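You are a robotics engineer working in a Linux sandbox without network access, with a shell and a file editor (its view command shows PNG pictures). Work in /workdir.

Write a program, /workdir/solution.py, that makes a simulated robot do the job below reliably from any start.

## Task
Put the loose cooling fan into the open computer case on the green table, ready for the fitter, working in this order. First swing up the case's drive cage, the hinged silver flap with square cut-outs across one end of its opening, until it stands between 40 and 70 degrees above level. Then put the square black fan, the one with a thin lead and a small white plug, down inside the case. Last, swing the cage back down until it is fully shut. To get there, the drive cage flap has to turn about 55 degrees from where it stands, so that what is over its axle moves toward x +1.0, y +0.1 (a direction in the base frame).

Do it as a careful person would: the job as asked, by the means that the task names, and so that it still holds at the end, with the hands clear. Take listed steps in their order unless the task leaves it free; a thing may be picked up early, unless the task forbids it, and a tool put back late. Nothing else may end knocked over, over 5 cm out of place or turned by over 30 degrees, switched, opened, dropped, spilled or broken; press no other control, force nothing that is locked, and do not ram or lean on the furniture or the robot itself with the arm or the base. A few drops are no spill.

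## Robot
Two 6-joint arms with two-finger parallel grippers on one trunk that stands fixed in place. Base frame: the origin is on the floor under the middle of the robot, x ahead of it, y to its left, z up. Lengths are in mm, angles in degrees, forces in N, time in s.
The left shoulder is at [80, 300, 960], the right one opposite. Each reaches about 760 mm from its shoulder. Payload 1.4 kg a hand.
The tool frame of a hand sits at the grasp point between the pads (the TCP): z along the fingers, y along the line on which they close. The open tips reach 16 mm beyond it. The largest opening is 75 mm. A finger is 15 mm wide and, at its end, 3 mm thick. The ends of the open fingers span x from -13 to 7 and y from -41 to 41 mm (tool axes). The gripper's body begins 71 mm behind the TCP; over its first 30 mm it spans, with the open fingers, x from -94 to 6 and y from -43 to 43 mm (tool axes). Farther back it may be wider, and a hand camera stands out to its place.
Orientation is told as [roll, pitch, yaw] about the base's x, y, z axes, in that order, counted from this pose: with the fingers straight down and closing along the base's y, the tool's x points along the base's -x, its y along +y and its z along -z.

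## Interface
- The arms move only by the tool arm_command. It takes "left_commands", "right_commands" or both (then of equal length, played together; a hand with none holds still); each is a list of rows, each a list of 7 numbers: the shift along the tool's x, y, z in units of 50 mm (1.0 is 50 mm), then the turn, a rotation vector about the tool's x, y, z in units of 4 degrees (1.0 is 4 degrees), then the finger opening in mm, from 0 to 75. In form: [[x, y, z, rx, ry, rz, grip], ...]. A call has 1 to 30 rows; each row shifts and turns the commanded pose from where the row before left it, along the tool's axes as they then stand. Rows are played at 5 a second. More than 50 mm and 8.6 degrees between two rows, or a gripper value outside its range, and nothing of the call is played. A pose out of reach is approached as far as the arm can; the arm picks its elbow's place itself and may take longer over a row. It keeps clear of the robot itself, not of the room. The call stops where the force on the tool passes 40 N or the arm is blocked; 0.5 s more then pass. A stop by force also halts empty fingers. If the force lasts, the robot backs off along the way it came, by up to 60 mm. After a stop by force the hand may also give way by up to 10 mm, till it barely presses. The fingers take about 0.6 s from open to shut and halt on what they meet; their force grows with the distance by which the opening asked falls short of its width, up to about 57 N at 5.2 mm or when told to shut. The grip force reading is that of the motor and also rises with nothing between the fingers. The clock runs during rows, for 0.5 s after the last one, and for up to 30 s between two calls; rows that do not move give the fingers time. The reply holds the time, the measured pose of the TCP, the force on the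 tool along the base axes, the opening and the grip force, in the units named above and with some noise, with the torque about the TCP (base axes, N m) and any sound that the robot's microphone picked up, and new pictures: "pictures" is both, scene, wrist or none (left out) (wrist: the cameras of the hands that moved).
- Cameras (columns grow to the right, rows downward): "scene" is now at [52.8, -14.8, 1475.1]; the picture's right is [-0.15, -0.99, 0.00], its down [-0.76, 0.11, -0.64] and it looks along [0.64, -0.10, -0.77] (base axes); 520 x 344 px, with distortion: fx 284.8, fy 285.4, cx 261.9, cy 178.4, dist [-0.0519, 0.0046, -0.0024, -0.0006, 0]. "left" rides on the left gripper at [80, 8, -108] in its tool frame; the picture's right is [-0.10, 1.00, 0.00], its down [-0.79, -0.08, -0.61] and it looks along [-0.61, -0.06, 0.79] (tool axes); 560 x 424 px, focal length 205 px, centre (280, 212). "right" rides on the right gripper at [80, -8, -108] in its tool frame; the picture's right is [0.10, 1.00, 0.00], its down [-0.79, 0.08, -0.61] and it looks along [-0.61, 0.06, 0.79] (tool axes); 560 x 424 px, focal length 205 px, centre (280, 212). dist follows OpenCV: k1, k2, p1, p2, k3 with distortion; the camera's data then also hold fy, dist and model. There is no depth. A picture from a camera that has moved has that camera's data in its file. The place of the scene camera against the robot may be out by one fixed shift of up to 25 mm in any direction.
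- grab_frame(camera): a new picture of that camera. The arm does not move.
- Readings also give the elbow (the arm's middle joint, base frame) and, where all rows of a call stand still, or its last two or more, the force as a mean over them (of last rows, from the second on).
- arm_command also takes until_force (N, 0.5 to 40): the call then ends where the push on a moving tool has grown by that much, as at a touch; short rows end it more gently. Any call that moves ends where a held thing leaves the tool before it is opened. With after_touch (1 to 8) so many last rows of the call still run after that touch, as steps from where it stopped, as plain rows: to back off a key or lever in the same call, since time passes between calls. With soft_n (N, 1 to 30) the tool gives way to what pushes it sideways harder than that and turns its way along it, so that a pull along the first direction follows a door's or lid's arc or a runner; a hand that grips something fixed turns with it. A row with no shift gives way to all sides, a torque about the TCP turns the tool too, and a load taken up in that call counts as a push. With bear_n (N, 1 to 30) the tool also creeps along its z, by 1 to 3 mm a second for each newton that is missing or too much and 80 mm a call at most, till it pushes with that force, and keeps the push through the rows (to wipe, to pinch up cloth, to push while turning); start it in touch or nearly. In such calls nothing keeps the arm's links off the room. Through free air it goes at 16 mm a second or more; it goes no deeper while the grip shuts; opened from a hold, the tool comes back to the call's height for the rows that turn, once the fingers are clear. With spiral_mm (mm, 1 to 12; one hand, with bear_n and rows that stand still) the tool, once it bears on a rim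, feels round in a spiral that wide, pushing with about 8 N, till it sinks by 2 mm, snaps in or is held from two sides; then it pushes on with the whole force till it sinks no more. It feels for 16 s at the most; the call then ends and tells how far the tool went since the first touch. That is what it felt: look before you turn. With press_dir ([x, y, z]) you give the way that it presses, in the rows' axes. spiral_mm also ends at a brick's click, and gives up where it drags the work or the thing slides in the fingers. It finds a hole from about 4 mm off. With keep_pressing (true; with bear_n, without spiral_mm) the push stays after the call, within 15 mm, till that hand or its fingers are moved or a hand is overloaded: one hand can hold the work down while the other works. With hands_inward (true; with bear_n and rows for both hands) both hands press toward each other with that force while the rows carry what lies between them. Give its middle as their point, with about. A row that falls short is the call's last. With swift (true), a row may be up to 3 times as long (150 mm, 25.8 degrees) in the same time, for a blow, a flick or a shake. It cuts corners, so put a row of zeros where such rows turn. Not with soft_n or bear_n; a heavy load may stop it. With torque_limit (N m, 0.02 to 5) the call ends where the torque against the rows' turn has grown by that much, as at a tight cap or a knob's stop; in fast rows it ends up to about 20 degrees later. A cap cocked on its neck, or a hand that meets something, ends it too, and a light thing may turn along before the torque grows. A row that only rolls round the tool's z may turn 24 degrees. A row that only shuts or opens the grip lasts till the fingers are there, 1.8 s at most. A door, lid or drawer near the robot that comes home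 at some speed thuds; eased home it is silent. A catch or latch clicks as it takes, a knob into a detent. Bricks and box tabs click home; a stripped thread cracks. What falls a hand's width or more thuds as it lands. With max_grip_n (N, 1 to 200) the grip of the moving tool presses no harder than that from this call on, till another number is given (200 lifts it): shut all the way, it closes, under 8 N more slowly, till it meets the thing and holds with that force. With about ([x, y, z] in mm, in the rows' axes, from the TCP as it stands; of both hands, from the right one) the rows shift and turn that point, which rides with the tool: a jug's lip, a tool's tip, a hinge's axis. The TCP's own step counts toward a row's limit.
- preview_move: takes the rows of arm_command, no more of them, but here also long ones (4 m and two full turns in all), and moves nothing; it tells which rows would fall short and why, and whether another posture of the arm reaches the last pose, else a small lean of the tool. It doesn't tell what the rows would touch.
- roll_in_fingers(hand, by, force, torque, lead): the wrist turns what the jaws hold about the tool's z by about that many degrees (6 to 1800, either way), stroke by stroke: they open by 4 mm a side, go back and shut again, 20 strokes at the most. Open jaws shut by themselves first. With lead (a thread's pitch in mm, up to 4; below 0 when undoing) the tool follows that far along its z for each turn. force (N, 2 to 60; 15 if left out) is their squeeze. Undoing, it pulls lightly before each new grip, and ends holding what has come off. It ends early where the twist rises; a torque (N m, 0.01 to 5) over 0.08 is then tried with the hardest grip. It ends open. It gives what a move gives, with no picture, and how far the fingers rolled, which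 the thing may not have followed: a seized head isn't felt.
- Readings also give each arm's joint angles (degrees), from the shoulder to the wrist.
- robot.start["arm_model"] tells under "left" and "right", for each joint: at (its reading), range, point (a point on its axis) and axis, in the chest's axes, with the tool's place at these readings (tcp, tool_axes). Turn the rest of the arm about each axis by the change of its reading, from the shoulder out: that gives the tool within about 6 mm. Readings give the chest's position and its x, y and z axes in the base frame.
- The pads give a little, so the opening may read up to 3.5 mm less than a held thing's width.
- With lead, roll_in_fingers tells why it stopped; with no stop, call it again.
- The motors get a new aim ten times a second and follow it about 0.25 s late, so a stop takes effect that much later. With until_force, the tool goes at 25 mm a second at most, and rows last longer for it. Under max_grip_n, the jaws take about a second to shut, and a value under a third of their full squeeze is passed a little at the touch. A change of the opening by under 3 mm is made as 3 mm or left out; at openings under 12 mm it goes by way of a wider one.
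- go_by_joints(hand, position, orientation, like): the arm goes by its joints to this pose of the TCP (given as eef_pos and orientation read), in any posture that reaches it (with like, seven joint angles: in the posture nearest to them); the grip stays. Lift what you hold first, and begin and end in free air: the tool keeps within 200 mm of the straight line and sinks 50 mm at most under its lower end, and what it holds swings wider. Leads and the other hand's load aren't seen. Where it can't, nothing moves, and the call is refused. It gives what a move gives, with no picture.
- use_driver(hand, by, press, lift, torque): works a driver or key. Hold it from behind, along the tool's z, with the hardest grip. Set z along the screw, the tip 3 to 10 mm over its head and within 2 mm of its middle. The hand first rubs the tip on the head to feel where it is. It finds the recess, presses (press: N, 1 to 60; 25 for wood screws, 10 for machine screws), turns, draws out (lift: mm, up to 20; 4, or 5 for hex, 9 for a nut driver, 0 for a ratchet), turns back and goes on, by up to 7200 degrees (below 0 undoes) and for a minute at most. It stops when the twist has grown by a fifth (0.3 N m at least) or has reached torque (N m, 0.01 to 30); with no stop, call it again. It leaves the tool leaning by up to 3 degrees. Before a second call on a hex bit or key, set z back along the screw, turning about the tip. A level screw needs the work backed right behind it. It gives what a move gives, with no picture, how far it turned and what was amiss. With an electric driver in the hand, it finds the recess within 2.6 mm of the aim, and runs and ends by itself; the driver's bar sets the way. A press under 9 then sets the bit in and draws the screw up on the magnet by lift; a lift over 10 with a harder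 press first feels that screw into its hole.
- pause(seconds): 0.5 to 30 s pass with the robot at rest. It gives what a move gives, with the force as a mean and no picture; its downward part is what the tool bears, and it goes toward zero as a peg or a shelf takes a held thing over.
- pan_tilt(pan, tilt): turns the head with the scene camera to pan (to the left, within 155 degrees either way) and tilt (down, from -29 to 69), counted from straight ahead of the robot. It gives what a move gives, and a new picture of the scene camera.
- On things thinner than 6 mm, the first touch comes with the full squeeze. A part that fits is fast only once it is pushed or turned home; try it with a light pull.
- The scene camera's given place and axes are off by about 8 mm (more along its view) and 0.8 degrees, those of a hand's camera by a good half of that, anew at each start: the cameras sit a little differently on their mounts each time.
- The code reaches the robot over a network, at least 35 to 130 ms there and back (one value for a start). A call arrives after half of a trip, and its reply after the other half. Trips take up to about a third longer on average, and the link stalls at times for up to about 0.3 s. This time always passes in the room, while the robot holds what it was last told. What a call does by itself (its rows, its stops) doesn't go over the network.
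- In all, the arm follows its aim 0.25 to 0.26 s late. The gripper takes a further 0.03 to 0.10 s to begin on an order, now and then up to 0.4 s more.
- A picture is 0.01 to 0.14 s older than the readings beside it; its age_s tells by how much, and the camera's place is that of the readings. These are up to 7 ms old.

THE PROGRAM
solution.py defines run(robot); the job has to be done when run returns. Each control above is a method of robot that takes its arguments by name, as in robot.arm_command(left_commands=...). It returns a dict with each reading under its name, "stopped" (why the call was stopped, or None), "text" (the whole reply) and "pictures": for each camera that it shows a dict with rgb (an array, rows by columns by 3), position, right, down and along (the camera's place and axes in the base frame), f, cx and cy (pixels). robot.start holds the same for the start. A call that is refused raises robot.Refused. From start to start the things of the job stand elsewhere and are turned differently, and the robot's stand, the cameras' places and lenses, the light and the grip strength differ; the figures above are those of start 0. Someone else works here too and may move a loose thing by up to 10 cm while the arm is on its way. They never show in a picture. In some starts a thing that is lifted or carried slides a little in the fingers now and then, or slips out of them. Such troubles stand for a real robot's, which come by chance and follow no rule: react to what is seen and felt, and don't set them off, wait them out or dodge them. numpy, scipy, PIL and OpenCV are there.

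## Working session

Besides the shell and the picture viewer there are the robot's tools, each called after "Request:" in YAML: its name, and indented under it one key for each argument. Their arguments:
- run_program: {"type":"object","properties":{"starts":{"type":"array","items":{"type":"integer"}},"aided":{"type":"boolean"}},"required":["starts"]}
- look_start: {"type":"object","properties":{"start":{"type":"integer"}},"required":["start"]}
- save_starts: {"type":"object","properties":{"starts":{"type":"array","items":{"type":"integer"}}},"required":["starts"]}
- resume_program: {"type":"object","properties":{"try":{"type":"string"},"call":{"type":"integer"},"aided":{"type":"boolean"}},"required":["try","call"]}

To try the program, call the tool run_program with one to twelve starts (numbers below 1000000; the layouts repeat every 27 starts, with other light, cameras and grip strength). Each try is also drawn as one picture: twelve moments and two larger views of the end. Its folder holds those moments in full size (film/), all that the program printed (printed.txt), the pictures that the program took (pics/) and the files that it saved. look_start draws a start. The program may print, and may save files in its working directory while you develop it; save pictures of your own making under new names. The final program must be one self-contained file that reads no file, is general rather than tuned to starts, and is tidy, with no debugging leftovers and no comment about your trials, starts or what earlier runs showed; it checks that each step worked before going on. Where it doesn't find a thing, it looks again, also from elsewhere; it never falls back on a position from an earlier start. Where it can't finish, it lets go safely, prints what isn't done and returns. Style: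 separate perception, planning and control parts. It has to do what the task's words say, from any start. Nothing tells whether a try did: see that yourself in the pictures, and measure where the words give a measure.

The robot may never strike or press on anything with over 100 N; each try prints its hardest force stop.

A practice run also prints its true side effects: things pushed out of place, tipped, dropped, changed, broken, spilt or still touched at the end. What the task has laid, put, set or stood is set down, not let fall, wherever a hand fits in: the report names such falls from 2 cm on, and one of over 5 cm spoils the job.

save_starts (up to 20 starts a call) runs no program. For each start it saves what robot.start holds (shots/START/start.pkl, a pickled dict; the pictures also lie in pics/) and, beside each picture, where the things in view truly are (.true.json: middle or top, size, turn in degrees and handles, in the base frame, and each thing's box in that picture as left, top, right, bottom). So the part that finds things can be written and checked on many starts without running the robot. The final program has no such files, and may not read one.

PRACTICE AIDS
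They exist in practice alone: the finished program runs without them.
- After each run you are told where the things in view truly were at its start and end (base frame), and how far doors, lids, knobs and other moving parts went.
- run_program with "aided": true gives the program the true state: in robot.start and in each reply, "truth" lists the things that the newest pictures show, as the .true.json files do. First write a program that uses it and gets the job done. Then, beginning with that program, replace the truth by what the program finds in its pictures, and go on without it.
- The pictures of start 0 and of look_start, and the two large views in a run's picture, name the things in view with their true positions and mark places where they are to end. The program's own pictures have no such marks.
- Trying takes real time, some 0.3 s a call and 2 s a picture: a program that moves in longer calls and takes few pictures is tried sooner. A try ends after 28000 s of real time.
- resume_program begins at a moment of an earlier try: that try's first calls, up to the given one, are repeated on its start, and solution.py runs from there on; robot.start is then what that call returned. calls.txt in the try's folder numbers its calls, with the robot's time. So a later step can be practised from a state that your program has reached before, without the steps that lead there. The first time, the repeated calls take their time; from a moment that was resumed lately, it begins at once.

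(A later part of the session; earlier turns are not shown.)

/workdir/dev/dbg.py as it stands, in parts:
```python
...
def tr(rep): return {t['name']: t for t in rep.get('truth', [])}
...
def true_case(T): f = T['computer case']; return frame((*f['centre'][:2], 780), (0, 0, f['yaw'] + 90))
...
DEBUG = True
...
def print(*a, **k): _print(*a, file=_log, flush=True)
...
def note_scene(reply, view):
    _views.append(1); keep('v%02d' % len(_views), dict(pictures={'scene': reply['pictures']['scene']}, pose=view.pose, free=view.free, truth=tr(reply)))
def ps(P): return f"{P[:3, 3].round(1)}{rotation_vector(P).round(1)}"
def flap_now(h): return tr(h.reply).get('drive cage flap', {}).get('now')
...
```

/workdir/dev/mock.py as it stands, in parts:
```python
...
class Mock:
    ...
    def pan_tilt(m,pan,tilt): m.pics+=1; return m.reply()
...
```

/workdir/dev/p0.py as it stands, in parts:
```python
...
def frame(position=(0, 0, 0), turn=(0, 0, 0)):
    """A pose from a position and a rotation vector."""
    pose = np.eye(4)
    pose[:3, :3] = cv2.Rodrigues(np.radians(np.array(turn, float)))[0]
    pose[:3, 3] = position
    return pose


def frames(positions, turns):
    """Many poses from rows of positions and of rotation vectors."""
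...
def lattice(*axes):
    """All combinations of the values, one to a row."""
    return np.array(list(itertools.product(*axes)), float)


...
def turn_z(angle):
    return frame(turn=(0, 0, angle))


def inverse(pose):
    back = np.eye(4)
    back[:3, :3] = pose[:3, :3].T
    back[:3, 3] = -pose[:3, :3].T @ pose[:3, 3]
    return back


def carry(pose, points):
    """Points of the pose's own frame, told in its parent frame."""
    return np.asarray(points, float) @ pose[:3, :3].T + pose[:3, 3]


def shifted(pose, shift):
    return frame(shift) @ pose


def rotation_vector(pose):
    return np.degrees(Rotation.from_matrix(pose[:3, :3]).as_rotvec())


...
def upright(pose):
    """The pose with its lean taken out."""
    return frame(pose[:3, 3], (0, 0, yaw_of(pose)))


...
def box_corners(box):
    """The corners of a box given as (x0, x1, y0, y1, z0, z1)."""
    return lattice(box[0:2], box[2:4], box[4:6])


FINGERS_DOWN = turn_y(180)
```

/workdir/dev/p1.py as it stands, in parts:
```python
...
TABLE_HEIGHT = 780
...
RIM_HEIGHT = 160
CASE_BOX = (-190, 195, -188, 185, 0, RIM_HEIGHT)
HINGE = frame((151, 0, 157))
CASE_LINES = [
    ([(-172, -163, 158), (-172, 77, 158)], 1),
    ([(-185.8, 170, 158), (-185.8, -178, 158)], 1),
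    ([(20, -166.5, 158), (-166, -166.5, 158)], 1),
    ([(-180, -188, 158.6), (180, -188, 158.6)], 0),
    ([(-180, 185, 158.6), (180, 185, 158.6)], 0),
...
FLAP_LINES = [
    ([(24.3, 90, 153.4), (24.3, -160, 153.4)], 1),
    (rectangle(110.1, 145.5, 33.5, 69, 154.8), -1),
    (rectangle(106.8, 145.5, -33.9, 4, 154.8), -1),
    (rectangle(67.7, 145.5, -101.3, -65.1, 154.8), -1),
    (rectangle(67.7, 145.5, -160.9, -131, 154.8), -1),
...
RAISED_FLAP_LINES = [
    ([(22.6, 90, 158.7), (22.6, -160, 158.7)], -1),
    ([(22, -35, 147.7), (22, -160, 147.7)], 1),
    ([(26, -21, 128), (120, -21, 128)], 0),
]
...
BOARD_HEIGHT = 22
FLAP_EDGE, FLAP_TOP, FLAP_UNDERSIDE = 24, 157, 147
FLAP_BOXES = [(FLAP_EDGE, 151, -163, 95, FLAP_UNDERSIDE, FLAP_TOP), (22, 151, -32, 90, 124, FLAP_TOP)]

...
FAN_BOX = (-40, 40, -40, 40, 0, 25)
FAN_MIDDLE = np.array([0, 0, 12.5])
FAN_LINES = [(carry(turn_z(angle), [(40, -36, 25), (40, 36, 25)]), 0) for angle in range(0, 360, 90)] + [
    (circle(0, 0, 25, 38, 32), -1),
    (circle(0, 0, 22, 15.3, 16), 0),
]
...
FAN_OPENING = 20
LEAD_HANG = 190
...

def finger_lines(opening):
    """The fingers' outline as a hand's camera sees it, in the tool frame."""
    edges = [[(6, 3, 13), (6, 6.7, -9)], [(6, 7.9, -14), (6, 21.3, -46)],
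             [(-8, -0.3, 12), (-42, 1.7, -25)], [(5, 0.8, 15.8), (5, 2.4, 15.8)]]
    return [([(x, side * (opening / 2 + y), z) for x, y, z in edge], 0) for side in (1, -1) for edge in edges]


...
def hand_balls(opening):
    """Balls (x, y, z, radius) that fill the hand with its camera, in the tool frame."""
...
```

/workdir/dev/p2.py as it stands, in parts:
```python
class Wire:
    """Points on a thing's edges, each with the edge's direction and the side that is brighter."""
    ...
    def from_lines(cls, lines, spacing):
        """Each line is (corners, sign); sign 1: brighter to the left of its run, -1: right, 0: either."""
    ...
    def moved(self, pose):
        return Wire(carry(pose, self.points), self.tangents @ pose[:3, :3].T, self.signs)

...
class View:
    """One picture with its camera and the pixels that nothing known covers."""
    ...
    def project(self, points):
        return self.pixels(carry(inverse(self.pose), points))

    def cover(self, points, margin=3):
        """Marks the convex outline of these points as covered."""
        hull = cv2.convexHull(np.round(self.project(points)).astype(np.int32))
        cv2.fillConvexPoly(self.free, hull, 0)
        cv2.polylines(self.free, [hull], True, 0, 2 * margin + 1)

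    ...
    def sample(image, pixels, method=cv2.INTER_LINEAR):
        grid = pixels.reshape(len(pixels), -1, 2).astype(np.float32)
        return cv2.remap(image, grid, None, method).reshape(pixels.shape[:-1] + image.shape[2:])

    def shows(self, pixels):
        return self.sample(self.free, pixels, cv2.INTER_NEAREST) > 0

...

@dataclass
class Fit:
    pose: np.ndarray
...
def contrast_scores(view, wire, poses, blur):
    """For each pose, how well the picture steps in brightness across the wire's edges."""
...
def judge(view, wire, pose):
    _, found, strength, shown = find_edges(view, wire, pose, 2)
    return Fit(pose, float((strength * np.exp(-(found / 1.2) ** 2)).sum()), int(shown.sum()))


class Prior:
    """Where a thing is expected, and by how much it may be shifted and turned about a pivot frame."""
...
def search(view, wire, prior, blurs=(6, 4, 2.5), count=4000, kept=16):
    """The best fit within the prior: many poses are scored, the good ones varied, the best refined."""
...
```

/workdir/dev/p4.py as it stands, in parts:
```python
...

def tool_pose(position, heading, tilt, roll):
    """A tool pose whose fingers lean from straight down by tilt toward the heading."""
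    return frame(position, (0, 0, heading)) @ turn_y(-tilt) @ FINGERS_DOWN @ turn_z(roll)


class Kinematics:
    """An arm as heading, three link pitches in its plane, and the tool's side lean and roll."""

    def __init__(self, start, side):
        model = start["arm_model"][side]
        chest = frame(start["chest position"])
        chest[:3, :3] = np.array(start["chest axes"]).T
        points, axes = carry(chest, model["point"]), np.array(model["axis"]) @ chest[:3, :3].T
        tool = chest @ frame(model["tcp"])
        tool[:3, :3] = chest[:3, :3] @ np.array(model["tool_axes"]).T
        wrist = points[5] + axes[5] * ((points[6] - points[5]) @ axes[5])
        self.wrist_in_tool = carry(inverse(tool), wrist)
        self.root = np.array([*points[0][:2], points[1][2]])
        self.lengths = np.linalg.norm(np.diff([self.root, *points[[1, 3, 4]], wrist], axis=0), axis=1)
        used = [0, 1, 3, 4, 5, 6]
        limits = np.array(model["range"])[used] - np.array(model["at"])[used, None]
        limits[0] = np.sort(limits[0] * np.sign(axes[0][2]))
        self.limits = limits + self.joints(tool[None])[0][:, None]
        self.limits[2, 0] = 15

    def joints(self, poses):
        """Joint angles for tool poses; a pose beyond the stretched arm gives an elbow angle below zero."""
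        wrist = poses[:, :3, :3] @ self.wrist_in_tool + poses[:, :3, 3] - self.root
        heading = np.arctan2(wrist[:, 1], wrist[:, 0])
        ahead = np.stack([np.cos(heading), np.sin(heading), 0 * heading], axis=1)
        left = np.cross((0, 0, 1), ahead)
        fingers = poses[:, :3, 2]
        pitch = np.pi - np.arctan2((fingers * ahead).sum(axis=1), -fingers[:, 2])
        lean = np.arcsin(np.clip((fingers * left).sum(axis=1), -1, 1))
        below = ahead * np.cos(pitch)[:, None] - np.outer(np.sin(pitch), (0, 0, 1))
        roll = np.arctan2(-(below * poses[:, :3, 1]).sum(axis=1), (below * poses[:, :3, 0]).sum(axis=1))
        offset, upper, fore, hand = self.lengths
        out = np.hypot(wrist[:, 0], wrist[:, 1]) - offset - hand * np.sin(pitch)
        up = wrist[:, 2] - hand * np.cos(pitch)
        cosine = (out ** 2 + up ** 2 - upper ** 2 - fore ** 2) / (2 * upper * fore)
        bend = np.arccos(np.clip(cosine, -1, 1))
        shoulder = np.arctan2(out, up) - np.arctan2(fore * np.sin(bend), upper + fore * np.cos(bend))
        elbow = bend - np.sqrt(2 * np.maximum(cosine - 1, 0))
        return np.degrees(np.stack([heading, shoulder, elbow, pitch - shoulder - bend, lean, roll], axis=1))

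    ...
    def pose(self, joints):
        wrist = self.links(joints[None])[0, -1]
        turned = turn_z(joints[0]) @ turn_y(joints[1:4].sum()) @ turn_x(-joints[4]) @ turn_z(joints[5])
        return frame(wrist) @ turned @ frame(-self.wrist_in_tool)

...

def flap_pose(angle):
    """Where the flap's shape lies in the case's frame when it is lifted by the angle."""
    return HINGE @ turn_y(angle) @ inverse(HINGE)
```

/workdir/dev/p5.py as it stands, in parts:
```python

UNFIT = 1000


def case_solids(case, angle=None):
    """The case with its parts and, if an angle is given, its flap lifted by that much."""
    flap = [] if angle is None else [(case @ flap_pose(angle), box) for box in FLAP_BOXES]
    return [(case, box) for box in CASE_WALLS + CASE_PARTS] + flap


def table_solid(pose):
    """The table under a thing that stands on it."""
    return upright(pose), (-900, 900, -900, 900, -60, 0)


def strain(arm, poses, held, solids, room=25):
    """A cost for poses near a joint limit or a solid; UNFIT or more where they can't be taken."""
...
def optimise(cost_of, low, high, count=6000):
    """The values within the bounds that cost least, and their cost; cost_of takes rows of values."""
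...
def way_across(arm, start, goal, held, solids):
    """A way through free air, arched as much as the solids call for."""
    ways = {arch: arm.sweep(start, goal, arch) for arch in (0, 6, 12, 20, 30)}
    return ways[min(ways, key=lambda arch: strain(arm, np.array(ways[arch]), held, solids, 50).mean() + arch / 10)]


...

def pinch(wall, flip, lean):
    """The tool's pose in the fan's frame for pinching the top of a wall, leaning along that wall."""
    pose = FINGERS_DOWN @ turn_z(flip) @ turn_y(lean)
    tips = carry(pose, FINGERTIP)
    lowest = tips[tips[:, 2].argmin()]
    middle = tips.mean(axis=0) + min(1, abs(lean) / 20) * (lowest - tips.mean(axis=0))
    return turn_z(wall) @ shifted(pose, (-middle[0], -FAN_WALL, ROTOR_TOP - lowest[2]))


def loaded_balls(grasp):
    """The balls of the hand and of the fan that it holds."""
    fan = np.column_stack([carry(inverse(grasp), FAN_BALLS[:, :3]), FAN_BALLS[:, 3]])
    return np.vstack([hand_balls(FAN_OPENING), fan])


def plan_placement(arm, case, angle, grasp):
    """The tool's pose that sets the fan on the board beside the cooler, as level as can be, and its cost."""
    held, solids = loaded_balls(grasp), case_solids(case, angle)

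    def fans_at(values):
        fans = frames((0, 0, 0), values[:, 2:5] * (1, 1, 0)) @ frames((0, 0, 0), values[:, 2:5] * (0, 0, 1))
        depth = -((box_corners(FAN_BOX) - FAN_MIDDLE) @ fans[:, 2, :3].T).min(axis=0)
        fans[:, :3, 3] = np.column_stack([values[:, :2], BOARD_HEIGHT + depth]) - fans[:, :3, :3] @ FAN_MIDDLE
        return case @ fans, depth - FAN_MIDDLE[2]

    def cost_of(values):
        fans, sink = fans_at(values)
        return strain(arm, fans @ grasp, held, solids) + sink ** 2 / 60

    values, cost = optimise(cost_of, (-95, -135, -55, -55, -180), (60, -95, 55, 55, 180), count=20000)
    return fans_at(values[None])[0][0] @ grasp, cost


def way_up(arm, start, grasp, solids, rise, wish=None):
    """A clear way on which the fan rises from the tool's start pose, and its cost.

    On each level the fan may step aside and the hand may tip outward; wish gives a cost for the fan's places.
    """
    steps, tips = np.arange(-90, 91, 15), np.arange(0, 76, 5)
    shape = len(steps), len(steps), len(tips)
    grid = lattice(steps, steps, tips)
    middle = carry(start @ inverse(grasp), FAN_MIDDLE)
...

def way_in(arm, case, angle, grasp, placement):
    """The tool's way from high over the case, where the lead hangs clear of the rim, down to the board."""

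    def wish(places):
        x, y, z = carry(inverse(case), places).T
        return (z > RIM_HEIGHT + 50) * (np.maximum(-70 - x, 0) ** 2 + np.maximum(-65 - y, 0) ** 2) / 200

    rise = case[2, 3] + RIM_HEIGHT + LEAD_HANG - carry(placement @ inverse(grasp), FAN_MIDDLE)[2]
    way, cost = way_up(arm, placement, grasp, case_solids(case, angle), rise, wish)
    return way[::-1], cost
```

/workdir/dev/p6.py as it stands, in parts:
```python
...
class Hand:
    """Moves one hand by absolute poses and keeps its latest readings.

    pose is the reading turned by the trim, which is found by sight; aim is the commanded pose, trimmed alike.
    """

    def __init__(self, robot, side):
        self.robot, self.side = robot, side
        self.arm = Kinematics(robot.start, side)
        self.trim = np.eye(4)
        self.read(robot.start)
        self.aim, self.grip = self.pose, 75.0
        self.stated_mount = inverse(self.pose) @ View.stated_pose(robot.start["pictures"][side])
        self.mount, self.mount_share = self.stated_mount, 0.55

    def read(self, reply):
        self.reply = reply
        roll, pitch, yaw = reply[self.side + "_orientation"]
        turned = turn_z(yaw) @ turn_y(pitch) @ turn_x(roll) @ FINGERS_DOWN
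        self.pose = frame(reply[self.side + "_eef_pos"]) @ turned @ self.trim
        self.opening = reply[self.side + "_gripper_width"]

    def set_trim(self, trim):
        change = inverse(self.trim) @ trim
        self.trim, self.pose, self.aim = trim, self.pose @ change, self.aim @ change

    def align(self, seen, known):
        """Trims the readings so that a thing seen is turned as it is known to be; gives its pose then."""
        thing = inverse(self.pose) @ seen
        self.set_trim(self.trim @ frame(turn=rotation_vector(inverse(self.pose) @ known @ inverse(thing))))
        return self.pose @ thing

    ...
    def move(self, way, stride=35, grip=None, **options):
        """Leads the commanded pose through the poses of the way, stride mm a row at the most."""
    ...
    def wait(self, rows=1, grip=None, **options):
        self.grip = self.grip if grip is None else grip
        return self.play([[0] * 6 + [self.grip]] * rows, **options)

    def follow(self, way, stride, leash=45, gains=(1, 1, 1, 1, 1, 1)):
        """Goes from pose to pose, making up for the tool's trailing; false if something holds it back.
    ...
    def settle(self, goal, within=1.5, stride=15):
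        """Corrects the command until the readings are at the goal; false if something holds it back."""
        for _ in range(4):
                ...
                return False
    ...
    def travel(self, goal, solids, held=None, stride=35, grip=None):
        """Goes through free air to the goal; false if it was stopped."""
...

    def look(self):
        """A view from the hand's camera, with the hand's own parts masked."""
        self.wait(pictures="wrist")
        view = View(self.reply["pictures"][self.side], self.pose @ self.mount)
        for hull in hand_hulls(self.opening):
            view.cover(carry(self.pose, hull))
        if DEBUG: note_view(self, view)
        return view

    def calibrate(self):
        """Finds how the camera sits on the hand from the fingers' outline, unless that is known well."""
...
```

```bash
cd /workdir/dev; cat > p3.py <<'E'
def flap_wire(angle, spacing):
    """The edges that show of the flap when it is lifted by the angle, in the case's frame."""
    return Wire.from_lines(FLAP_LINES if angle < 20 else RAISED_FLAP_LINES, spacing).moved(flap_pose(angle))


def case_wire(angle, spacing):
    """The case's edges, and the flap's if its angle is known."""
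    wire = Wire.from_lines(CASE_LINES, spacing)
    return wire if angle is None else wire + flap_wire(angle, spacing)


def spot_case(view, angle):
    """Seeks the case all over the table."""
    grid = lattice(range(330, 950, 14), range(-600, 601, 14), [TABLE_HEIGHT], [0], [0], range(-36, 37, 6))
    poses = frames(grid[:, :3], grid[:, 3:])
    scores = contrast_scores(view, case_wire(angle, 30), poses, 2.5)
    fits = []
    for _ in range(3):
        pose = poses[scores.argmax()]
        prior = Prior(pose, pose @ frame((0, 0, RIM_HEIGHT)), (12, 12, 15), (1, 1, 3))
        fits.append(search(view, case_wire(angle, 8), prior, blurs=(2.5, 1.5), count=2000, kept=6))
        scores[np.linalg.norm(poses[:, :3, 3] - pose[:3, 3], axis=1) < 30] = -np.inf
    return max(fits, key=lambda fit: fit.merit)


def fit_case(view, case, angle, shift):
    """Fits the case in a hand camera's view; the camera may be off by about this shift and a few degrees."""
    return search(view, case_wire(angle, 6), Prior(case, frame(view.pose[:3, 3]), shift, 3), count=6000, kept=20)


def measure_flap(view, case):
    """The flap's angle and the share of its edges that the view bears out."""
    fits = {angle: judge(view, flap_wire(angle, 5), case) for angle in np.arange(-1, 96, 0.5)}
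    angle = max(fits, key=lambda angle: fits[angle].merit)
    return max(angle, 0), fits[angle].share


def spot_fans(view, height):
    """Places on the green table where something dark of the fan's size lies, the likeliest first."""
    cell = 4
    grid = np.stack(np.meshgrid(np.arange(200, 950, cell), np.arange(-750, 750, cell), indexing="ij"), -1)
    points = np.dstack([grid, np.full(grid.shape[:2], height + 18)])
    pixels = view.project(points)
    shown = view.shows(pixels) & (carry(inverse(view.pose), points)[..., 2] > 20)
    red, green, blue = np.moveaxis(view.sample(cv2.blur(view.rgb, (3, 3)).astype(np.float32), pixels), -1, 0)
    table = shown & (green > 1.15 * red + 3) & (np.abs(blue - green) < 0.25 * green)
    if table.sum() < 200:
        return []
    light = np.percentile(green[table], 70)
    table &= green > 0.5 * light
    dark = shown & ~table & (np.maximum(red, blue) < 0.65 * light)
    radius = cell * np.hypot(*np.mgrid[-20:21, -20:21])
    disc, ring = radius < 38, (radius > 62) & (radius < 80)

    def share(mask, area):
        return cv2.filter2D(mask.astype(np.float32), -1, (area / area.sum()).astype(np.float32))

    scores = share(dark, disc) / np.maximum(share(shown, disc), 0.75)
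    scores *= share(table, ring) / np.maximum(share(shown, ring), 0.5)
    spots = []
    while len(spots) < 3 and scores.max() > 0.35:
        best = grid[np.unravel_index(scores.argmax(), scores.shape)]
        if DEBUG: print('   spot', best, scores.max().round(2))
        spots.append(frame((*best, TABLE_HEIGHT)))
        scores[np.linalg.norm(grid - best, axis=-1) < 70] = 0
    return spots


def fit_fan(view, near, shift, yaw):
    """Fits the fan's edges near a pose, which may be off by about this shift and yaw."""
    return search(view, Wire.from_lines(FAN_LINES, 3), Prior(near, near, shift, (2.5, 2.5, yaw)))


def fit_fingers(view, opening):
    """Fits the fingers' outline in a view whose pose is given in the tool frame."""
    wire = Wire.from_lines(finger_lines(opening), 2)
    return search(view, wire, Prior(np.eye(4), view.pose, (4, 4, 6), 0.4), blurs=(4, 2.5, 1.5), kept=8)


E
python3 - <<'E'
s=open('p4.py').read()
fp=s[s.index('def flap_pose'):]
s=s.replace(fp,'').lstrip('\n')
s=s.replace("        self.wrist_in_tool = carry","        self.trim = np.eye(4)\n        self.wrist_in_tool = carry")
s=s.replace('''        wrist = poses[:, :3, :3] @ self.wrist_in_tool''','''        poses = poses @ inverse(self.trim)
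        wrist = poses[:, :3, :3] @ self.wrist_in_tool''')
s=s.replace("@ frame(-self.wrist_in_tool)","@ frame(-self.wrist_in_tool) @ self.trim")
s=s.replace('''    """An arm as heading, three link pitches in its plane, and the tool's side lean and roll."""''','''    """An arm as heading, three link pitches in its plane, and the tool's side lean and roll.

    The trim is the turn from the tool's pose by the joints' readings to its pose as found by sight.
    """''')
open('p4.py','w').write(s)
s=open('p1.py').read()
s=s.replace("def finger_lines",fp+"def finger_lines").replace("FLAP_EDGE, FLAP_TOP, FLAP_UNDERSIDE = 24, 157, 147\nFLAP_BOXES = [(FLAP_EDGE, 151, -163, 95, FLAP_UNDERSIDE, FLAP_TOP), (22, 151, -32, 90, 124, FLAP_TOP)]","FLAP_BOXES = [(22, 151, -163, 95, 147, 158), (22, 151, -32, 90, 124, 158)]")
open('p1.py','w').write(s)
s=open('p5.py').read()
a=s.index('@dataclass\nclass Stroke'); b=s.index('def pinch(')
s=s[:a]+'''def plan_peek(arm, spot, solids):
    """A tool pose from which the hand's camera sees a spot on the table well, and its cost."""
    bearing = np.degrees(np.arctan2(*(spot[:3, 3] - arm.root)[1::-1]))
    liked, leeway = np.array([30, 0, 120, 0, 15]), np.array([15, 25, 25, 15, 20])

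    def poses_at(values):
        turned = tool_poses(spot[:3, 3], bearing + values[:, 3], values[:, 4], 0)
        return turned @ frames(-values[:, :3], (0, 0, 0))

    def cost_of(values):
        habit = (((values - liked) / leeway) ** 2).sum(axis=1)
        return habit + strain(arm, poses_at(values), hand_balls(75), solids, room=60)

    values, cost = optimise(cost_of, (0, -60, 100, -40, 0), (70, 60, 220, 40, 70), count=2000)
    return poses_at(values[None])[0], cost


@dataclass
class Stroke:
    """A way to work the flap: the tool's touch point stays at a contact point (x, z) of the flap's section.

    Its style is the place along the edge, within span, the tool's heading, and its tilt when shut and when open.
    """
    opening: float
    touch: tuple
    contact: tuple
    span: tuple

    def poses(self, case, styles, angle):
        along, heading, low, high = np.atleast_2d(styles).T
        points = np.column_stack(np.broadcast_arrays(self.contact[0], along, self.contact[1]))
        tilt = low + (high - low) * np.clip(angle / OPEN_ANGLE, 0, 1)
        return case @ tool_poses(carry(flap_pose(angle), points), heading, tilt, 90) @ frame(-np.array(self.touch))

    def angle_at(self, case, tool):
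        """The flap's angle at which its contact point would lie by the tool's touch point."""
        x, _, z = carry(inverse(case @ HINGE) @ tool, self.touch)
        return np.degrees(np.arctan2(z, -x) - np.arctan2(self.contact[1] - HINGE[2, 3], HINGE[0, 3] - self.contact[0]))

    def plan(self, arm, case, angles):
        """The style that suits the arm best at these angles."""
        balls, solids = hand_balls(self.opening), case_solids(case)

        def cost_of(styles):
            habit = (((styles - (np.mean(self.span), 0, 60, 68)) / (np.ptp(self.span) / 2, 10, 6, 8)) ** 2).sum(axis=1)
            return habit + sum(strain(arm, self.poses(case, styles, angle), balls, solids) for angle in angles)

        return optimise(cost_of, (self.span[0], -30, 48, 50), (self.span[1], 30, 72, 90), count=2000)[0]


# The lower of the open fingers goes in between the tray's walls; shut fingers lie over the edge.
LIFTING = Stroke(opening=64, touch=(0, -32, 16), contact=(42, 153), span=(24, 38))
LOWERING = Stroke(opening=0, touch=(0, -7, -9), contact=(22, 158), span=(-90, 55))


'''+s[b:]
s=s.replace("UNFIT = 1000\n","UNFIT = 1000\nOPEN_ANGLE = 55\n")
s=s.replace("def way_up(",'''def plan_grasp(arm, fan, case, angle):
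    """The pinch that serves best both to take the fan up and to set it into the case; None if none does."""
    solids, costs = case_solids(case, angle) + [table_solid(fan)], {}
    for flip, lean in itertools.product((0,), range(-45, 6, 10)):
        for wall in range(0, 360, 90):
            pose = fan @ pinch(wall, flip, lean)
            costs[wall, flip, lean] = strain(arm, np.array([pose, shifted(pose, (0, 0, 40))]), hand_balls(40), solids).sum()
        wall = min(range(0, 360, 90), key=lambda wall: costs[wall, flip, lean])
        extra = plan_placement(arm, case, angle, pinch(0, flip, lean))[1] + (lean / 12) ** 2
        for wall in range(0, 360, 90):
            costs[wall, flip, lean] += extra
    best = min(costs, key=costs.get)
    if DEBUG: print('grasp', best, round(costs[best]))
    return pinch(*best) if costs[best] < UNFIT else None


def way_up(''')
s=s.replace('''def way_in(arm, case, angle, grasp, placement):
    """The tool's way from high over the case, where the lead hangs clear of the rim, down to the board."""
''','''def way_in(arm, case, angle, grasp, height):
    """The tool's way from where the fan is at this height over the table down to the board, and its cost."""
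    placement, _ = plan_placement(arm, case, angle, grasp)
''').replace("rise = case[2, 3] + RIM_HEIGHT + LEAD_HANG - carry","rise = case[2, 3] + height - carry")
s=s.replace("(60, -95, 55, 55, 180)","(0, -95, 55, 55, 180)")
open('p5.py','w').write(s)
s=open('p4.py').read()
a=s.index('def tool_pose'); b=s.index('class Kinematics')
s=s[:a]+'''def tool_poses(positions, headings, tilts, roll):
    """Tool poses whose fingers lean from straight down by the tilt toward the heading."""
    leaning = frames((0, 0, 0), np.outer(tilts, (0, -1, 0))) @ FINGERS_DOWN @ turn_z(roll)
    return frames(positions, np.outer(headings, (0, 0, 1))) @ leaning


def tool_pose(position, heading, tilt, roll):
    return tool_poses(position, [heading], [tilt], roll)[0]


'''+s[b:]
open('p4.py','w').write(s)
s=open('p6.py').read()
s=s.replace("        self.trim = np.eye(4)\n","").replace("self.trim","self.arm.trim")
s=s.replace('''keeps its latest readings.

    pose is the reading turned by the trim, which is found by sight; aim is the commanded pose, trimmed alike.
    """''','''keeps its latest readings: pose is where it is, aim where it is told to be."""''')
s=s.replace("    def look(self):","    def look(self, grasp=None):").replace("with the hand's own parts masked","with the hand and a fan in its grasp masked").replace("        if DEBUG: note_view","        if grasp is not None:\n            view.cover(carry(self.pose @ inverse(grasp), box_corners(FAN_BOX)), 8)\n        if DEBUG: note_view")
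open('p6.py','w').write(s)
E
cat > p7.py <<'E'
class Unfinished(Exception):
    """A step of the job can't be done."""


PARKED = {"left": tool_pose((280, 470, 1050), 30, 20, 0), "right": tool_pose((350, -450, 1000), -25, 10, 0)}
SURVEY_POSES = [tool_pose((-110, -10, 270), -10, 45, 90), tool_pose((-120, 10, 300), -15, 50, 90)]
HEAD_POSES = [(0, 50), (-20, 47), (20, 47)]
ACROSS_EDGE = (0, 1, 1, 1, 0, 0)
GOOD_FIT = 0.6


class Job:
    """The steps of the job, with what is known of the case and its flap."""

    def __init__(self, robot):
        self.robot = robot
        self.left, self.right = Hand(robot, "left"), Hand(robot, "right")
        self.case, self.angle = None, 0

    @property
    def solids(self):
        case = [] if self.case is None else case_solids(self.case, self.angle)
        return case + [table_solid(frame((0, 0, TABLE_HEIGHT)))]

    def park(self, hand):
        hand.set_trim(np.eye(4))
        hand.travel(PARKED[hand.side], self.solids, grip=75)

    def clear_view(self):
        """Raises both hands straight up, out of whatever they are in, and takes them aside."""
        for hand in (self.left, self.right):
            hand.move([shifted(hand.pose, (0, 0, 115))], 20)
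            hand.calibrate()
            self.park(hand)
            hand.calibrate()

    # Finding things

    def overviews(self):
        """Views of the scene camera that show the case, with its pose in them, from one head pose after another."""
        for pan, tilt in HEAD_POSES:
            reply = self.robot.pan_tilt(pan=pan, tilt=tilt)
            view = View(reply["pictures"]["scene"])
            fit = spot_case(view, self.angle)
            if DEBUG: note_scene(reply, view); print('scene', len(_views), round(fit.share, 2), ps(fit.pose))
            if fit.share > GOOD_FIT:
                yield view, upright(fit.pose)

    def find_case(self):
        for _, self.case in self.overviews():
            return
        raise Unfinished("the computer case is not to be seen")

    def sight_case(self, hand, angle, shift, grasp=None):
        """Corrects the case's place and the hand's trim by a look; gives the view, or None if it tells nothing."""
        view = hand.look(grasp)
        fit = fit_case(view, self.case, angle, shift)
        if DEBUG: print('  case fit', len(_views), round(fit.share, 2), fit.shown)
        if fit.share < GOOD_FIT or fit.shown < 70:
            return None
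        self.case = hand.align(fit.pose, self.case)
        view.pose = hand.pose @ hand.mount
        if DEBUG: print('     trim', rotation_vector(hand.arm.trim).round(1), ps(self.case))
        return view

    def survey(self):
        """Measures the case's place and the flap's angle with the left hand's camera."""
        for pose in SURVEY_POSES * 2:
            self.left.set_trim(np.eye(4))
            self.left.travel(self.case @ pose, self.solids, grip=0)
            view = self.sight_case(self.left, None, 18)
            if view:
                angle, share = measure_flap(view, self.case)
                if DEBUG: print('flap', angle, round(share, 2), 'true', flap_now(self.left))
                if share > 0.55:
                    self.angle = angle
                    return
            self.park(self.left)
            self.find_case()
        raise Unfinished("the drive cage can't be made out")

    def find_fan(self):
        """The fan's pose on the table, spotted from above and then looked at closely; None if it isn't there."""
        hand = self.right
        self.park(hand)
        for overview, case in self.overviews():
            overview.cover(carry(case, box_corners(CASE_BOX)), 1)
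            for spot in spot_fans(overview, case[2, 3]):
                pose, cost = plan_peek(hand.arm, spot, self.solids)
                if cost < UNFIT and hand.travel(pose, self.solids):
                    view = hand.look()
                    view.cover(carry(self.case, box_corners(CASE_BOX)), 1)
                    for near in spot_fans(view, TABLE_HEIGHT) + [spot]:
                        fit = fit_fan(view, near, 12, 30)
                        if DEBUG: print('  fan fit', len(_views), round(fit.share, 2), fit.shown, ps(fit.pose), fan_truth(hand))
                        if fit.share > GOOD_FIT and fit.shown > 100:
                            return fit.pose
            self.park(hand)
        return None

    # Working the flap

    def drive(self, stroke, style, goal, leash):
        """Leads the left hand along the flap's arc, a few degrees at a time, to the goal or till it is held."""
        hand, holds = self.left, 0
        sense = np.sign(goal - stroke.angle_at(self.case, hand.pose))
        for _ in range(45):
            angle = stroke.angle_at(self.case, hand.pose)
            if DEBUG: print('   drive', round(angle, 1), ps(inverse(hand.pose) @ hand.aim))
            if sense * (goal - angle) < 2 or holds > 2:
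                return
            ahead = stroke.poses(self.case, style, angle + np.clip(goal - angle, -5, 5))
            if not hand.follow(ahead, 6, leash, ACROSS_EDGE):
                holds += 1 if hand.reply["stopped"] else 3

    def lift_flap(self):
        hand, entry = self.left, self.angle - 17
        style = LIFTING.plan(hand.arm, self.case, (entry, self.angle, 30, OPEN_ANGLE + 5))

        def before_edge(distance):
            return LIFTING.poses(self.case, style, entry)[0] @ frame((0, 0, -distance))

        hand.travel(before_edge(60), self.solids, grip=LIFTING.opening)
        if not self.sight_case(hand, self.angle, 6):
            return
        if hand.follow([before_edge(d) for d in (45, 45, 32, 22, 12, 0)], 8, 35, ACROSS_EDGE):
            self.drive(LIFTING, style, OPEN_ANGLE, leash=75)
            self.angle = max(self.angle, LIFTING.angle_at(self.case, hand.pose))
            self.drive(LIFTING, style, self.angle - 17, leash=75)
        hand.move([hand.pose @ frame((0, 0, -50))], 15)

    def lower_flap(self, goal):
        """Draws the flap down to about the goal; to shut it, it is eased home and pressed."""
        hand = self.left
        style = LOWERING.plan(hand.arm, self.case, np.linspace(goal, self.angle + 8, 4))
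        over = shifted(LOWERING.poses(self.case, style, self.angle)[0], (0, 0, 30))
        hand.travel(over @ frame((0, 0, -65)), self.solids, grip=LOWERING.opening)
        if hand.follow([over @ frame((0, 0, -d)) for d in (55, 25, 0)], 12, 45, ACROSS_EDGE):
            if self.angle > 20:
                self.drive(LOWERING, style, max(goal + 6, 20), leash=75)
            if goal == 0:
                self.drive(LOWERING, style, -20, leash=32)
        hand.move([shifted(hand.pose @ frame((0, 0, -25)), (0, 0, 40))], 15)

    def set_flap(self, goal, tolerance):
        """Turns the flap until it is seen to stand at the goal."""
        self.survey()
        for _ in range(4):
            if abs(self.angle - goal) > tolerance:
                if self.angle < goal:
                    self.lift_flap()
                else:
                    self.lower_flap(goal)
                self.survey()
        self.park(self.left)
        if abs(self.angle - goal) > tolerance:
            raise Unfinished(f"the drive cage stands at {self.angle:.0f} degrees instead of {goal}")

    # Moving the fan

    def holds_fan(self):
        return self.right.opening > 0.5

    def take_fan(self, fan, grasp):
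        """Closes in on the fan by sight and pinches its wall; false if it has gone or isn't held."""
        hand = self.right
        hand.travel(shifted(fan @ grasp, (0, 0, 50)), self.solids, grip=40)
        for height, shift in ((40, 8), (20, 4)):
            hand.settle(shifted(fan @ grasp, (0, 0, height)))
            fit = fit_fan(hand.look(), fan, shift, 3)
            if DEBUG: print('  fan fit', len(_views), round(fit.share, 2), fit.shown, ps(fit.pose), fan_truth(hand))
            if fit.share < 0.55:
                return False
            fan = fit.pose
        hand.wait(3, grip=FAN_OPENING)
        hand.settle(shifted(fan @ grasp, (0, 0, 6)))
        hand.move([shifted(hand.aim, (0, 0, -18))], 3)
        hand.wait(5, grip=0)
        if DEBUG: print('pinched', hand.opening)
        return self.holds_fan()

    def carry_fan(self, way, stride):
        """Follows the way as long as the fan is held and nothing holds the hand back."""
        return all(self.right.follow([pose], stride) and self.holds_fan() for pose in way)

    def bring_fan(self, grasp):
        """Lifts the fan till its lead hangs clear of the rim and takes it over the case; false if it is lost."""
        hand, height = self.right, RIM_HEIGHT + LEAD_HANG
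        way, cost = way_up(hand.arm, hand.pose, grasp, self.solids, height - FAN_MIDDLE[2])
        if DEBUG: print('way up', round(cost))
        hand.move([shifted(hand.aim, (0, 0, 25))], 8)
        if not (self.holds_fan() and self.carry_fan(way[2::2] + way[-1:], 10)):
            return False
        way, cost = way_in(hand.arm, self.case, self.angle, grasp, height)
        if DEBUG: print('way in', round(cost))
        across = way_across(hand.arm, hand.pose, way[0], loaded_balls(grasp), self.solids)
        return self.carry_fan(across[2::3] + across[-1:], 12)

    def lower_fan(self, grasp):
        """Lowers the fan onto the board, looking at the case on the way; gives the way back out."""
        hand, height = self.right, RIM_HEIGHT + LEAD_HANG
        hand.wait(10)
        while True:
            self.sight_case(hand, self.angle, 12, grasp)
            way, cost = way_in(hand.arm, self.case, self.angle, grasp, height)
            if DEBUG: print('way in', height, round(cost), held_truth(self, grasp))
            if height < RIM_HEIGHT + 60:
                break
            if not self.carry_fan(way[:4], 8):
                return way[3::-1]
            height = carry(inverse(self.case) @ way[3] @ inverse(grasp), FAN_MIDDLE)[2]
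        for i, pose in enumerate([way[0]] + way):
            ok = self.carry_fan([pose], 6)
            if DEBUG: self.sight_debug(grasp, pose, ok)
            if not ok:
                return way[i::-1]
        hand.move([shifted(hand.aim, (0, 0, -8))], 3)
        if DEBUG: self.sight_debug(grasp, pose, ok)
        return way[::-1]

    def sight_debug(self, grasp, pose, ok):
        hand = self.right; fit = fit_case(hand.look(grasp), self.case, self.angle, 6)
        print('  down', len(_views), ok, 'err', ps(shifted(hand.pose @ inverse(frame(turn=rotation_vector(pose))), -pose[:3, 3])), 'w', hand.opening, held_truth(self, grasp), 'fit', round(fit.share, 2), fit.shown, (inverse(fit.pose) @ hand.pose - inverse(self.case) @ hand.pose)[:3, 3].round())

    def put_fan_in(self):
        hand = self.right
        for _ in range(5):
            fan = self.find_fan()
            if fan is None:
                raise Unfinished("the fan is not to be seen")
            grasp = plan_grasp(hand.arm, upright(fan), self.case, self.angle)
            if grasp is None:
                raise Unfinished("the fan lies where the hand can't take it")
            if not (self.take_fan(fan, grasp) and self.bring_fan(grasp)):
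                hand.move([shifted(hand.pose @ frame((0, 0, -30)), (0, 0, 30))], 15, grip=40)
                continue
            way_out = self.lower_fan(grasp)
            hand.wait(5, grip=FAN_OPENING)
            for pose in way_out[1:]:
                hand.follow([pose], 10)
                if DEBUG: hand.look(); print('out', len(_views), fan_truth(hand))
            hand.move([shifted(hand.pose @ frame((0, 0, -50)), (0, 0, 30))], 15)
            if DEBUG: hand.look()
            self.park(hand)
            return
        raise Unfinished("the fan could not be held")


def run(robot):
    job = Job(robot)
    try:
        job.clear_view()
        job.find_case()
        job.set_flap(OPEN_ANGLE, tolerance=10)
        job.put_fan_in()
        job.set_flap(0, tolerance=1)
    except Unfinished as problem:
        print("Not done:", problem)
E
cat >> dbg.py <<'E'
def fan_truth(h):
    T = tr(h.reply); f = T.get('case fan'); p = T.get('fan plug')
    return (f"true {f['centre']} y{f['yaw']} t{f['tilt']}" if f else '') + (f" plug {p['centre']}" if p else '')
_case = []
def held_truth(job, grasp):
    h = job.right; T = tr(h.reply); f = T.get('case fan'); p = T.get('fan plug'); F = inverse(job.case) @ h.pose @ inverse(grasp)
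    if 'computer case' in T: _case[:] = [true_case(T)]
    s = f"fan {carry(F, FAN_MIDDLE).round()} t{np.degrees(np.arccos(F[2, 2])):.0f}"
    if f and _case: s += f" true {carry(inverse(_case[0]), f['centre']).round()} t{f['tilt']}"
    if p and _case: s += f" plug {carry(inverse(_case[0]), p['centre']).round()}"
    return s
E
cat > mockpatch.py <<'E'
g['fit_case']=lambda view,case,angle,shift: g['Fit'](case,100,110)
T=m.T; C=g['true_case'](T); F=g['true_fan'](T)
g['spot_case']=lambda view,angle: g['Fit'](C,100,110)
g['spot_fans']=lambda view,h: [F]
g['fit_fan']=lambda view,near,s,y: g['Fit'](near,140,150)
seq=[0,55,55,0,0,0]
g['measure_flap']=lambda view,case: (seq.pop(0),0.9)
E
cat > b.sh <<'E'
#!/bin/bash
cd /workdir/dev; ./mk.sh p0.py p1.py p2.py p3.py p4.py p5.py p6.py dbg.py p7.py
E
chmod +x b.sh; ./b.sh; python3 mock.py 15 24 && grep -v drive /tmp/mock/log.txt | cut -c1-150 | head -40
```

```text
15 calls 148 pics 32 clock 180 worst slack 2.3 cpu 6
24 calls 145 pics 32 clock 174 worst slack 2.4 cpu 6
calib left 0.77 [ 0.6 -4.2  2.6]
calib left 0.77 [ 0.6 -4.2  2.6]
calib right 0.85 [ 1.6  2.3 -0.1]
calib right 0.85 [ 1.6  2.3 -0.1]
scene 1 0.91 [681. 169. 780.][ 0.  0. -3.]
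  case fit 2 0.91 110
     trim [0. 0. 0.] [681. 169. 780.][ 0.  0. -3.]
flap 0 0.9 true -0.0
  case fit 3 0.91 110
     trim [0. 0. 0.] [681. 169. 780.][ 0. -0. -3.]
  case fit 4 0.91 110
     trim [0. 0. 0.] [681. 169. 780.][ 0. -0. -3.]
flap 55 0.9 true -0.0
scene 5 0.91 [681. 169. 780.][ 0.  0. -3.]
  fan fit 6 0.93 150 [ 630. -125.  780.][ 0.  0. 68.] true [630.0, -125.0, 792.0] y68.0 t0 plug [620.0, -254.0, 782.0]
grasp (270, 0, -35) 35
  fan fit 7 0.93 150 [ 630. -125.  780.][ 0.  0. 68.] true [630.0, -125.0, 792.0] y68.0 t0 plug [620.0, -254.0, 782.0]
  fan fit 8 0.93 150 [ 630. -125.  780.][ 0.  0. 68.] true [630.0, -125.0, 792.0] y68.0 t0 plug [620.0, -254.0, 782.0]
pinched 1.4
way up 13
way in 38
  case fit 9 0.91 110
     trim [0. 0. 0.] [681. 169. 780.][-0. -0. -3.]
way in 350 38 fan [-24. -59. 350.] t80 true [ -36. -296.   12.] t0 plug [ -39. -426.    2.]
  case fit 10 0.91 110
     trim [0. 0. 0.] [681. 169. 780.][ 0. -0. -3.]
way in 289.7262075646317 38 fan [-24. -59. 290.] t80 true [ -36. -296.   12.] t0 plug [ -39. -426.    2.]
  case fit 11 0.91 110
     trim [0. 0. 0.] [681. 169. 780.][-0. -0. -3.]
way in 229.45241512926322 37 fan [ -9. -58. 229.] t73 true [ -36. -296.   12.] t0 plug [ -39. -426.    2.]
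  case fit 12 0.91 110
     trim [0. 0. 0.] [681. 169. 780.][ 0. -0. -3.]
way in 169.1786226938949 36 fan [ -8. -73. 169.] t65 true [ -36. -296.   12.] t0 plug [ -39. -426.    2.]
  down 13 True err [0. 0. 0.][ 0. -0.  0.] w 1.4 fan [  8. -87. 169.] t65 true [ -36. -296.   12.] t0 plug [ -39. -426.    2.] fit 0.91 110 [0. 0. 0.]
  down 14 True err [-0. -0.  0.][ 0. -0.  0.] w 1.4 fan [  8. -87. 169.] t65 true [ -36. -296.   12.] t0 plug [ -39. -426.    2.] fit 0.91 110 [0. 0. 
  down 15 True err [-0. -0.  0.][ 0. -0.  0.] w 1.4 fan [  8. -87. 149.] t65 true [ -36. -296.   12.] t0 plug [ -39. -426.    2.] fit 0.91 110 [0. 0. 
  down 16 True err [-0.  0. -0.][ 0. -0.  0.] w 1.4 fan [   8. -102.  129.] t61 true [ -36. -296.   12.] t0 plug [ -39. -426.    2.] fit 0.91 110 [0. 
  down 17 True err [0. 0. 0.][-0.  0.  0.] w 1.4 fan [  -6. -118.  109.] t58 true [ -36. -296.   12.] t0 plug [ -39. -426.    2.] fit 0.91 110 [0. 0. 
  down 18 True err [ 0.  0. -0.][ 0. -0. -0.] w 1.4 fan [ -21. -119.   89.] t54 true [ -36. -296.   12.] t0 plug [ -39. -426.    2.] fit 0.91 110 [0. 
  down 19 True err [ 0. -0.  0.][0. 0. 0.] w 1.4 fan [ -36. -120.   69.] t51 true [ -36. -296.   12.] t0 plug [ -39. -426.    2.] fit 0.91 110 [0. 0. 
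```

Request:
run_program:
  starts: [15,24]
  aided: true

```text
start 15: the program ran to its end; ended at 264 s after 159 calls; force stops 0; side effects: none; picture: runs/015_start15/film.png
truly, at the start (base frame, mm): drive cage flap middle [725.0, 61.0, 932.0], turned to -0.0 degrees (shut 0.0, open 95.0); case fan middle [490.0, -212.0, 792.0], turned 120.0 degrees; computer case middle [635.0, 82.0, 860.0], turned -90.0 degrees; fan rotor middle [490.0, -212.0, 794.0], turned to 0.0 degrees (shut 0.0, open 360.0); fan plug middle [520.0, -304.0, 783.0], turned -180.0 degrees; power supply fan rotor middle [469.0, 204.0, 883.0], turned to 0.0 degrees (shut 0.0, open 360.0); fan lead middle [551.0, -233.0, 781.0]; kitchen scale tare button middle [494.0, 365.0, 799.0], slid to -0.0 (shut 0.0, open 2.0); card slot cover middle [462.0, -28.0, 841.0], turned -90.0 degrees; kitchen scale middle [580.0, 420.0, 789.0], turned -90.0 degrees; pass stamp middle [730.0, -230.0, 815.0], turned -100.0 degrees; dust brush middle [727.0, -410.0, 786.0], turned -180.0 degrees; processor fan rotor middle [564.0, 61.0, 844.0], turned to -0.0 degrees (shut 0.0, open 360.0); top grey drawer cabinet drawer middle [578.0, -430.0, 537.0], slid to 0.0 (shut 0.0, open 315.0); low-profile memory module middle [637.0, 62.0, 805.0], turned -90.0 degrees; graphics card middle [742.0, -542.0, 787.0], turned -180.0 degrees
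truly, at the end (base frame, mm): drive cage flap middle [725.0, 61.0, 932.0], turned to -0.0 degrees (shut 0.0, open 95.0); case fan middle [565.0, -31.0, 825.0], turned -90.0 degrees; computer case middle [635.0, 81.0, 860.0], turned -90.0 degrees; kitchen scale tare button middle [494.0, 365.0, 799.0], slid to -0.0 (shut 0.0, open 2.0); power supply fan rotor middle [469.0, 204.0, 883.0], turned to 0.0 degrees (shut 0.0, open 360.0); kitchen scale middle [580.0, 420.0, 789.0], turned -90.0 degrees; dust brush middle [727.0, -410.0, 786.0], turned -180.0 degrees
truly, parts that move: drive cage flap turns from 0 (shut) to 95 (open) degrees: -0 at the start, -0 to 57.5 on the way, -0 at the end; fan rotor turns from 0 (shut) to 360 (open) degrees: 0 at the start, -6.3 to 8.5 on the way, -6.3 at the end; power supply fan rotor turns from 0 (shut) to 360 (open) degrees: 0 at the start, 0 to 0 on the way, 0 at the end; kitchen scale tare button slides from 0 (shut) to 2 (open) mm: -0 at the start, -0 to -0 on the way, -0 at the end; processor fan rotor turns from 0 (shut) to 360 (open) degrees: -0 at the start, -0 to 133.5 on the way, 133.5 at the end; top grey drawer cabinet drawer slides from 0 (shut) to 315 (open) mm: 0 at the start, 0 to 0 on the way, 0 at the end; top blue drawer cabinet drawer slides from 0 (shut) to 315 (open) mm: 0 at the start, 0 to 0 on the way, 0 at the end

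start 24: the program ran to its end; ended at 255 s after 149 calls; force stops 0; side effects: none; picture: runs/015_start24/film.png
truly, at the start (base frame, mm): drive cage flap middle [770.0, 144.0, 932.0], turned to -0.0 degrees (shut 0.0, open 95.0); case fan middle [630.0, -125.0, 792.0], turned 68.0 degrees; computer case middle [681.0, 169.0, 860.0], turned -93.0 degrees; power supply fan rotor middle [521.0, 299.0, 883.0], turned to 0.0 degrees (shut 0.0, open 360.0); fan plug middle [620.0, -254.0, 782.0], turned 180.0 degrees; card slot cover middle [503.0, 68.0, 841.0], turned -93.0 degrees; processor fan rotor middle [609.0, 152.0, 844.0], turned to -0.0 degrees (shut 0.0, open 360.0); fan rotor middle [630.0, -125.0, 794.0], turned to -0.0 degrees (shut 0.0, open 360.0); fan lead middle [677.0, -204.0, 782.0]; low-profile memory module middle [682.0, 149.0, 805.0], turned -93.0 degrees; kitchen scale middle [680.0, 470.0, 789.0], turned -90.0 degrees; dust brush middle [827.0, -360.0, 786.0], turned -180.0 degrees
truly, at the end (base frame, mm): drive cage flap middle [770.0, 144.0, 932.0], turned to -0.0 degrees (shut 0.0, open 95.0); case fan middle [653.0, 49.0, 829.0], turned 162.0 degrees; computer case middle [681.0, 169.0, 860.0], turned -93.0 degrees; power supply fan rotor middle [521.0, 299.0, 883.0], turned to -0.0 degrees (shut 0.0, open 360.0)
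truly, parts that move: drive cage flap turns from 0 (shut) to 95 (open) degrees: -0 at the start, -0 to 56 on the way, -0 at the end; power supply fan rotor turns from 0 (shut) to 360 (open) degrees: 0 at the start, 0 to 0 on the way, -0 at the end; processor fan rotor turns from 0 (shut) to 360 (open) degrees: -0 at the start, -0 to -0 on the way, -0 at the end; fan rotor turns from 0 (shut) to 360 (open) degrees: -0 at the start, -21.3 to 11.3 on the way, -21.3 at the end; kitchen scale tare button slides from 0 (shut) to 2 (open) mm: -0 at the start, -0 to -0 on the way, -0 at the end; top blue drawer cabinet drawer slides from 0 (shut) to 315 (open) mm: 0 at the start, 0 to 0 on the way, 0 at the end; top grey drawer cabinet drawer slides from 0 (shut) to 315 (open) mm: 0 at the start, 0 to 0 on the way, 0 at the end; second blue drawer cabinet drawer slides from 0 (shut) to 315 (open) mm: 0 at the start, 0 to 0 on the way, 0 at the end
```

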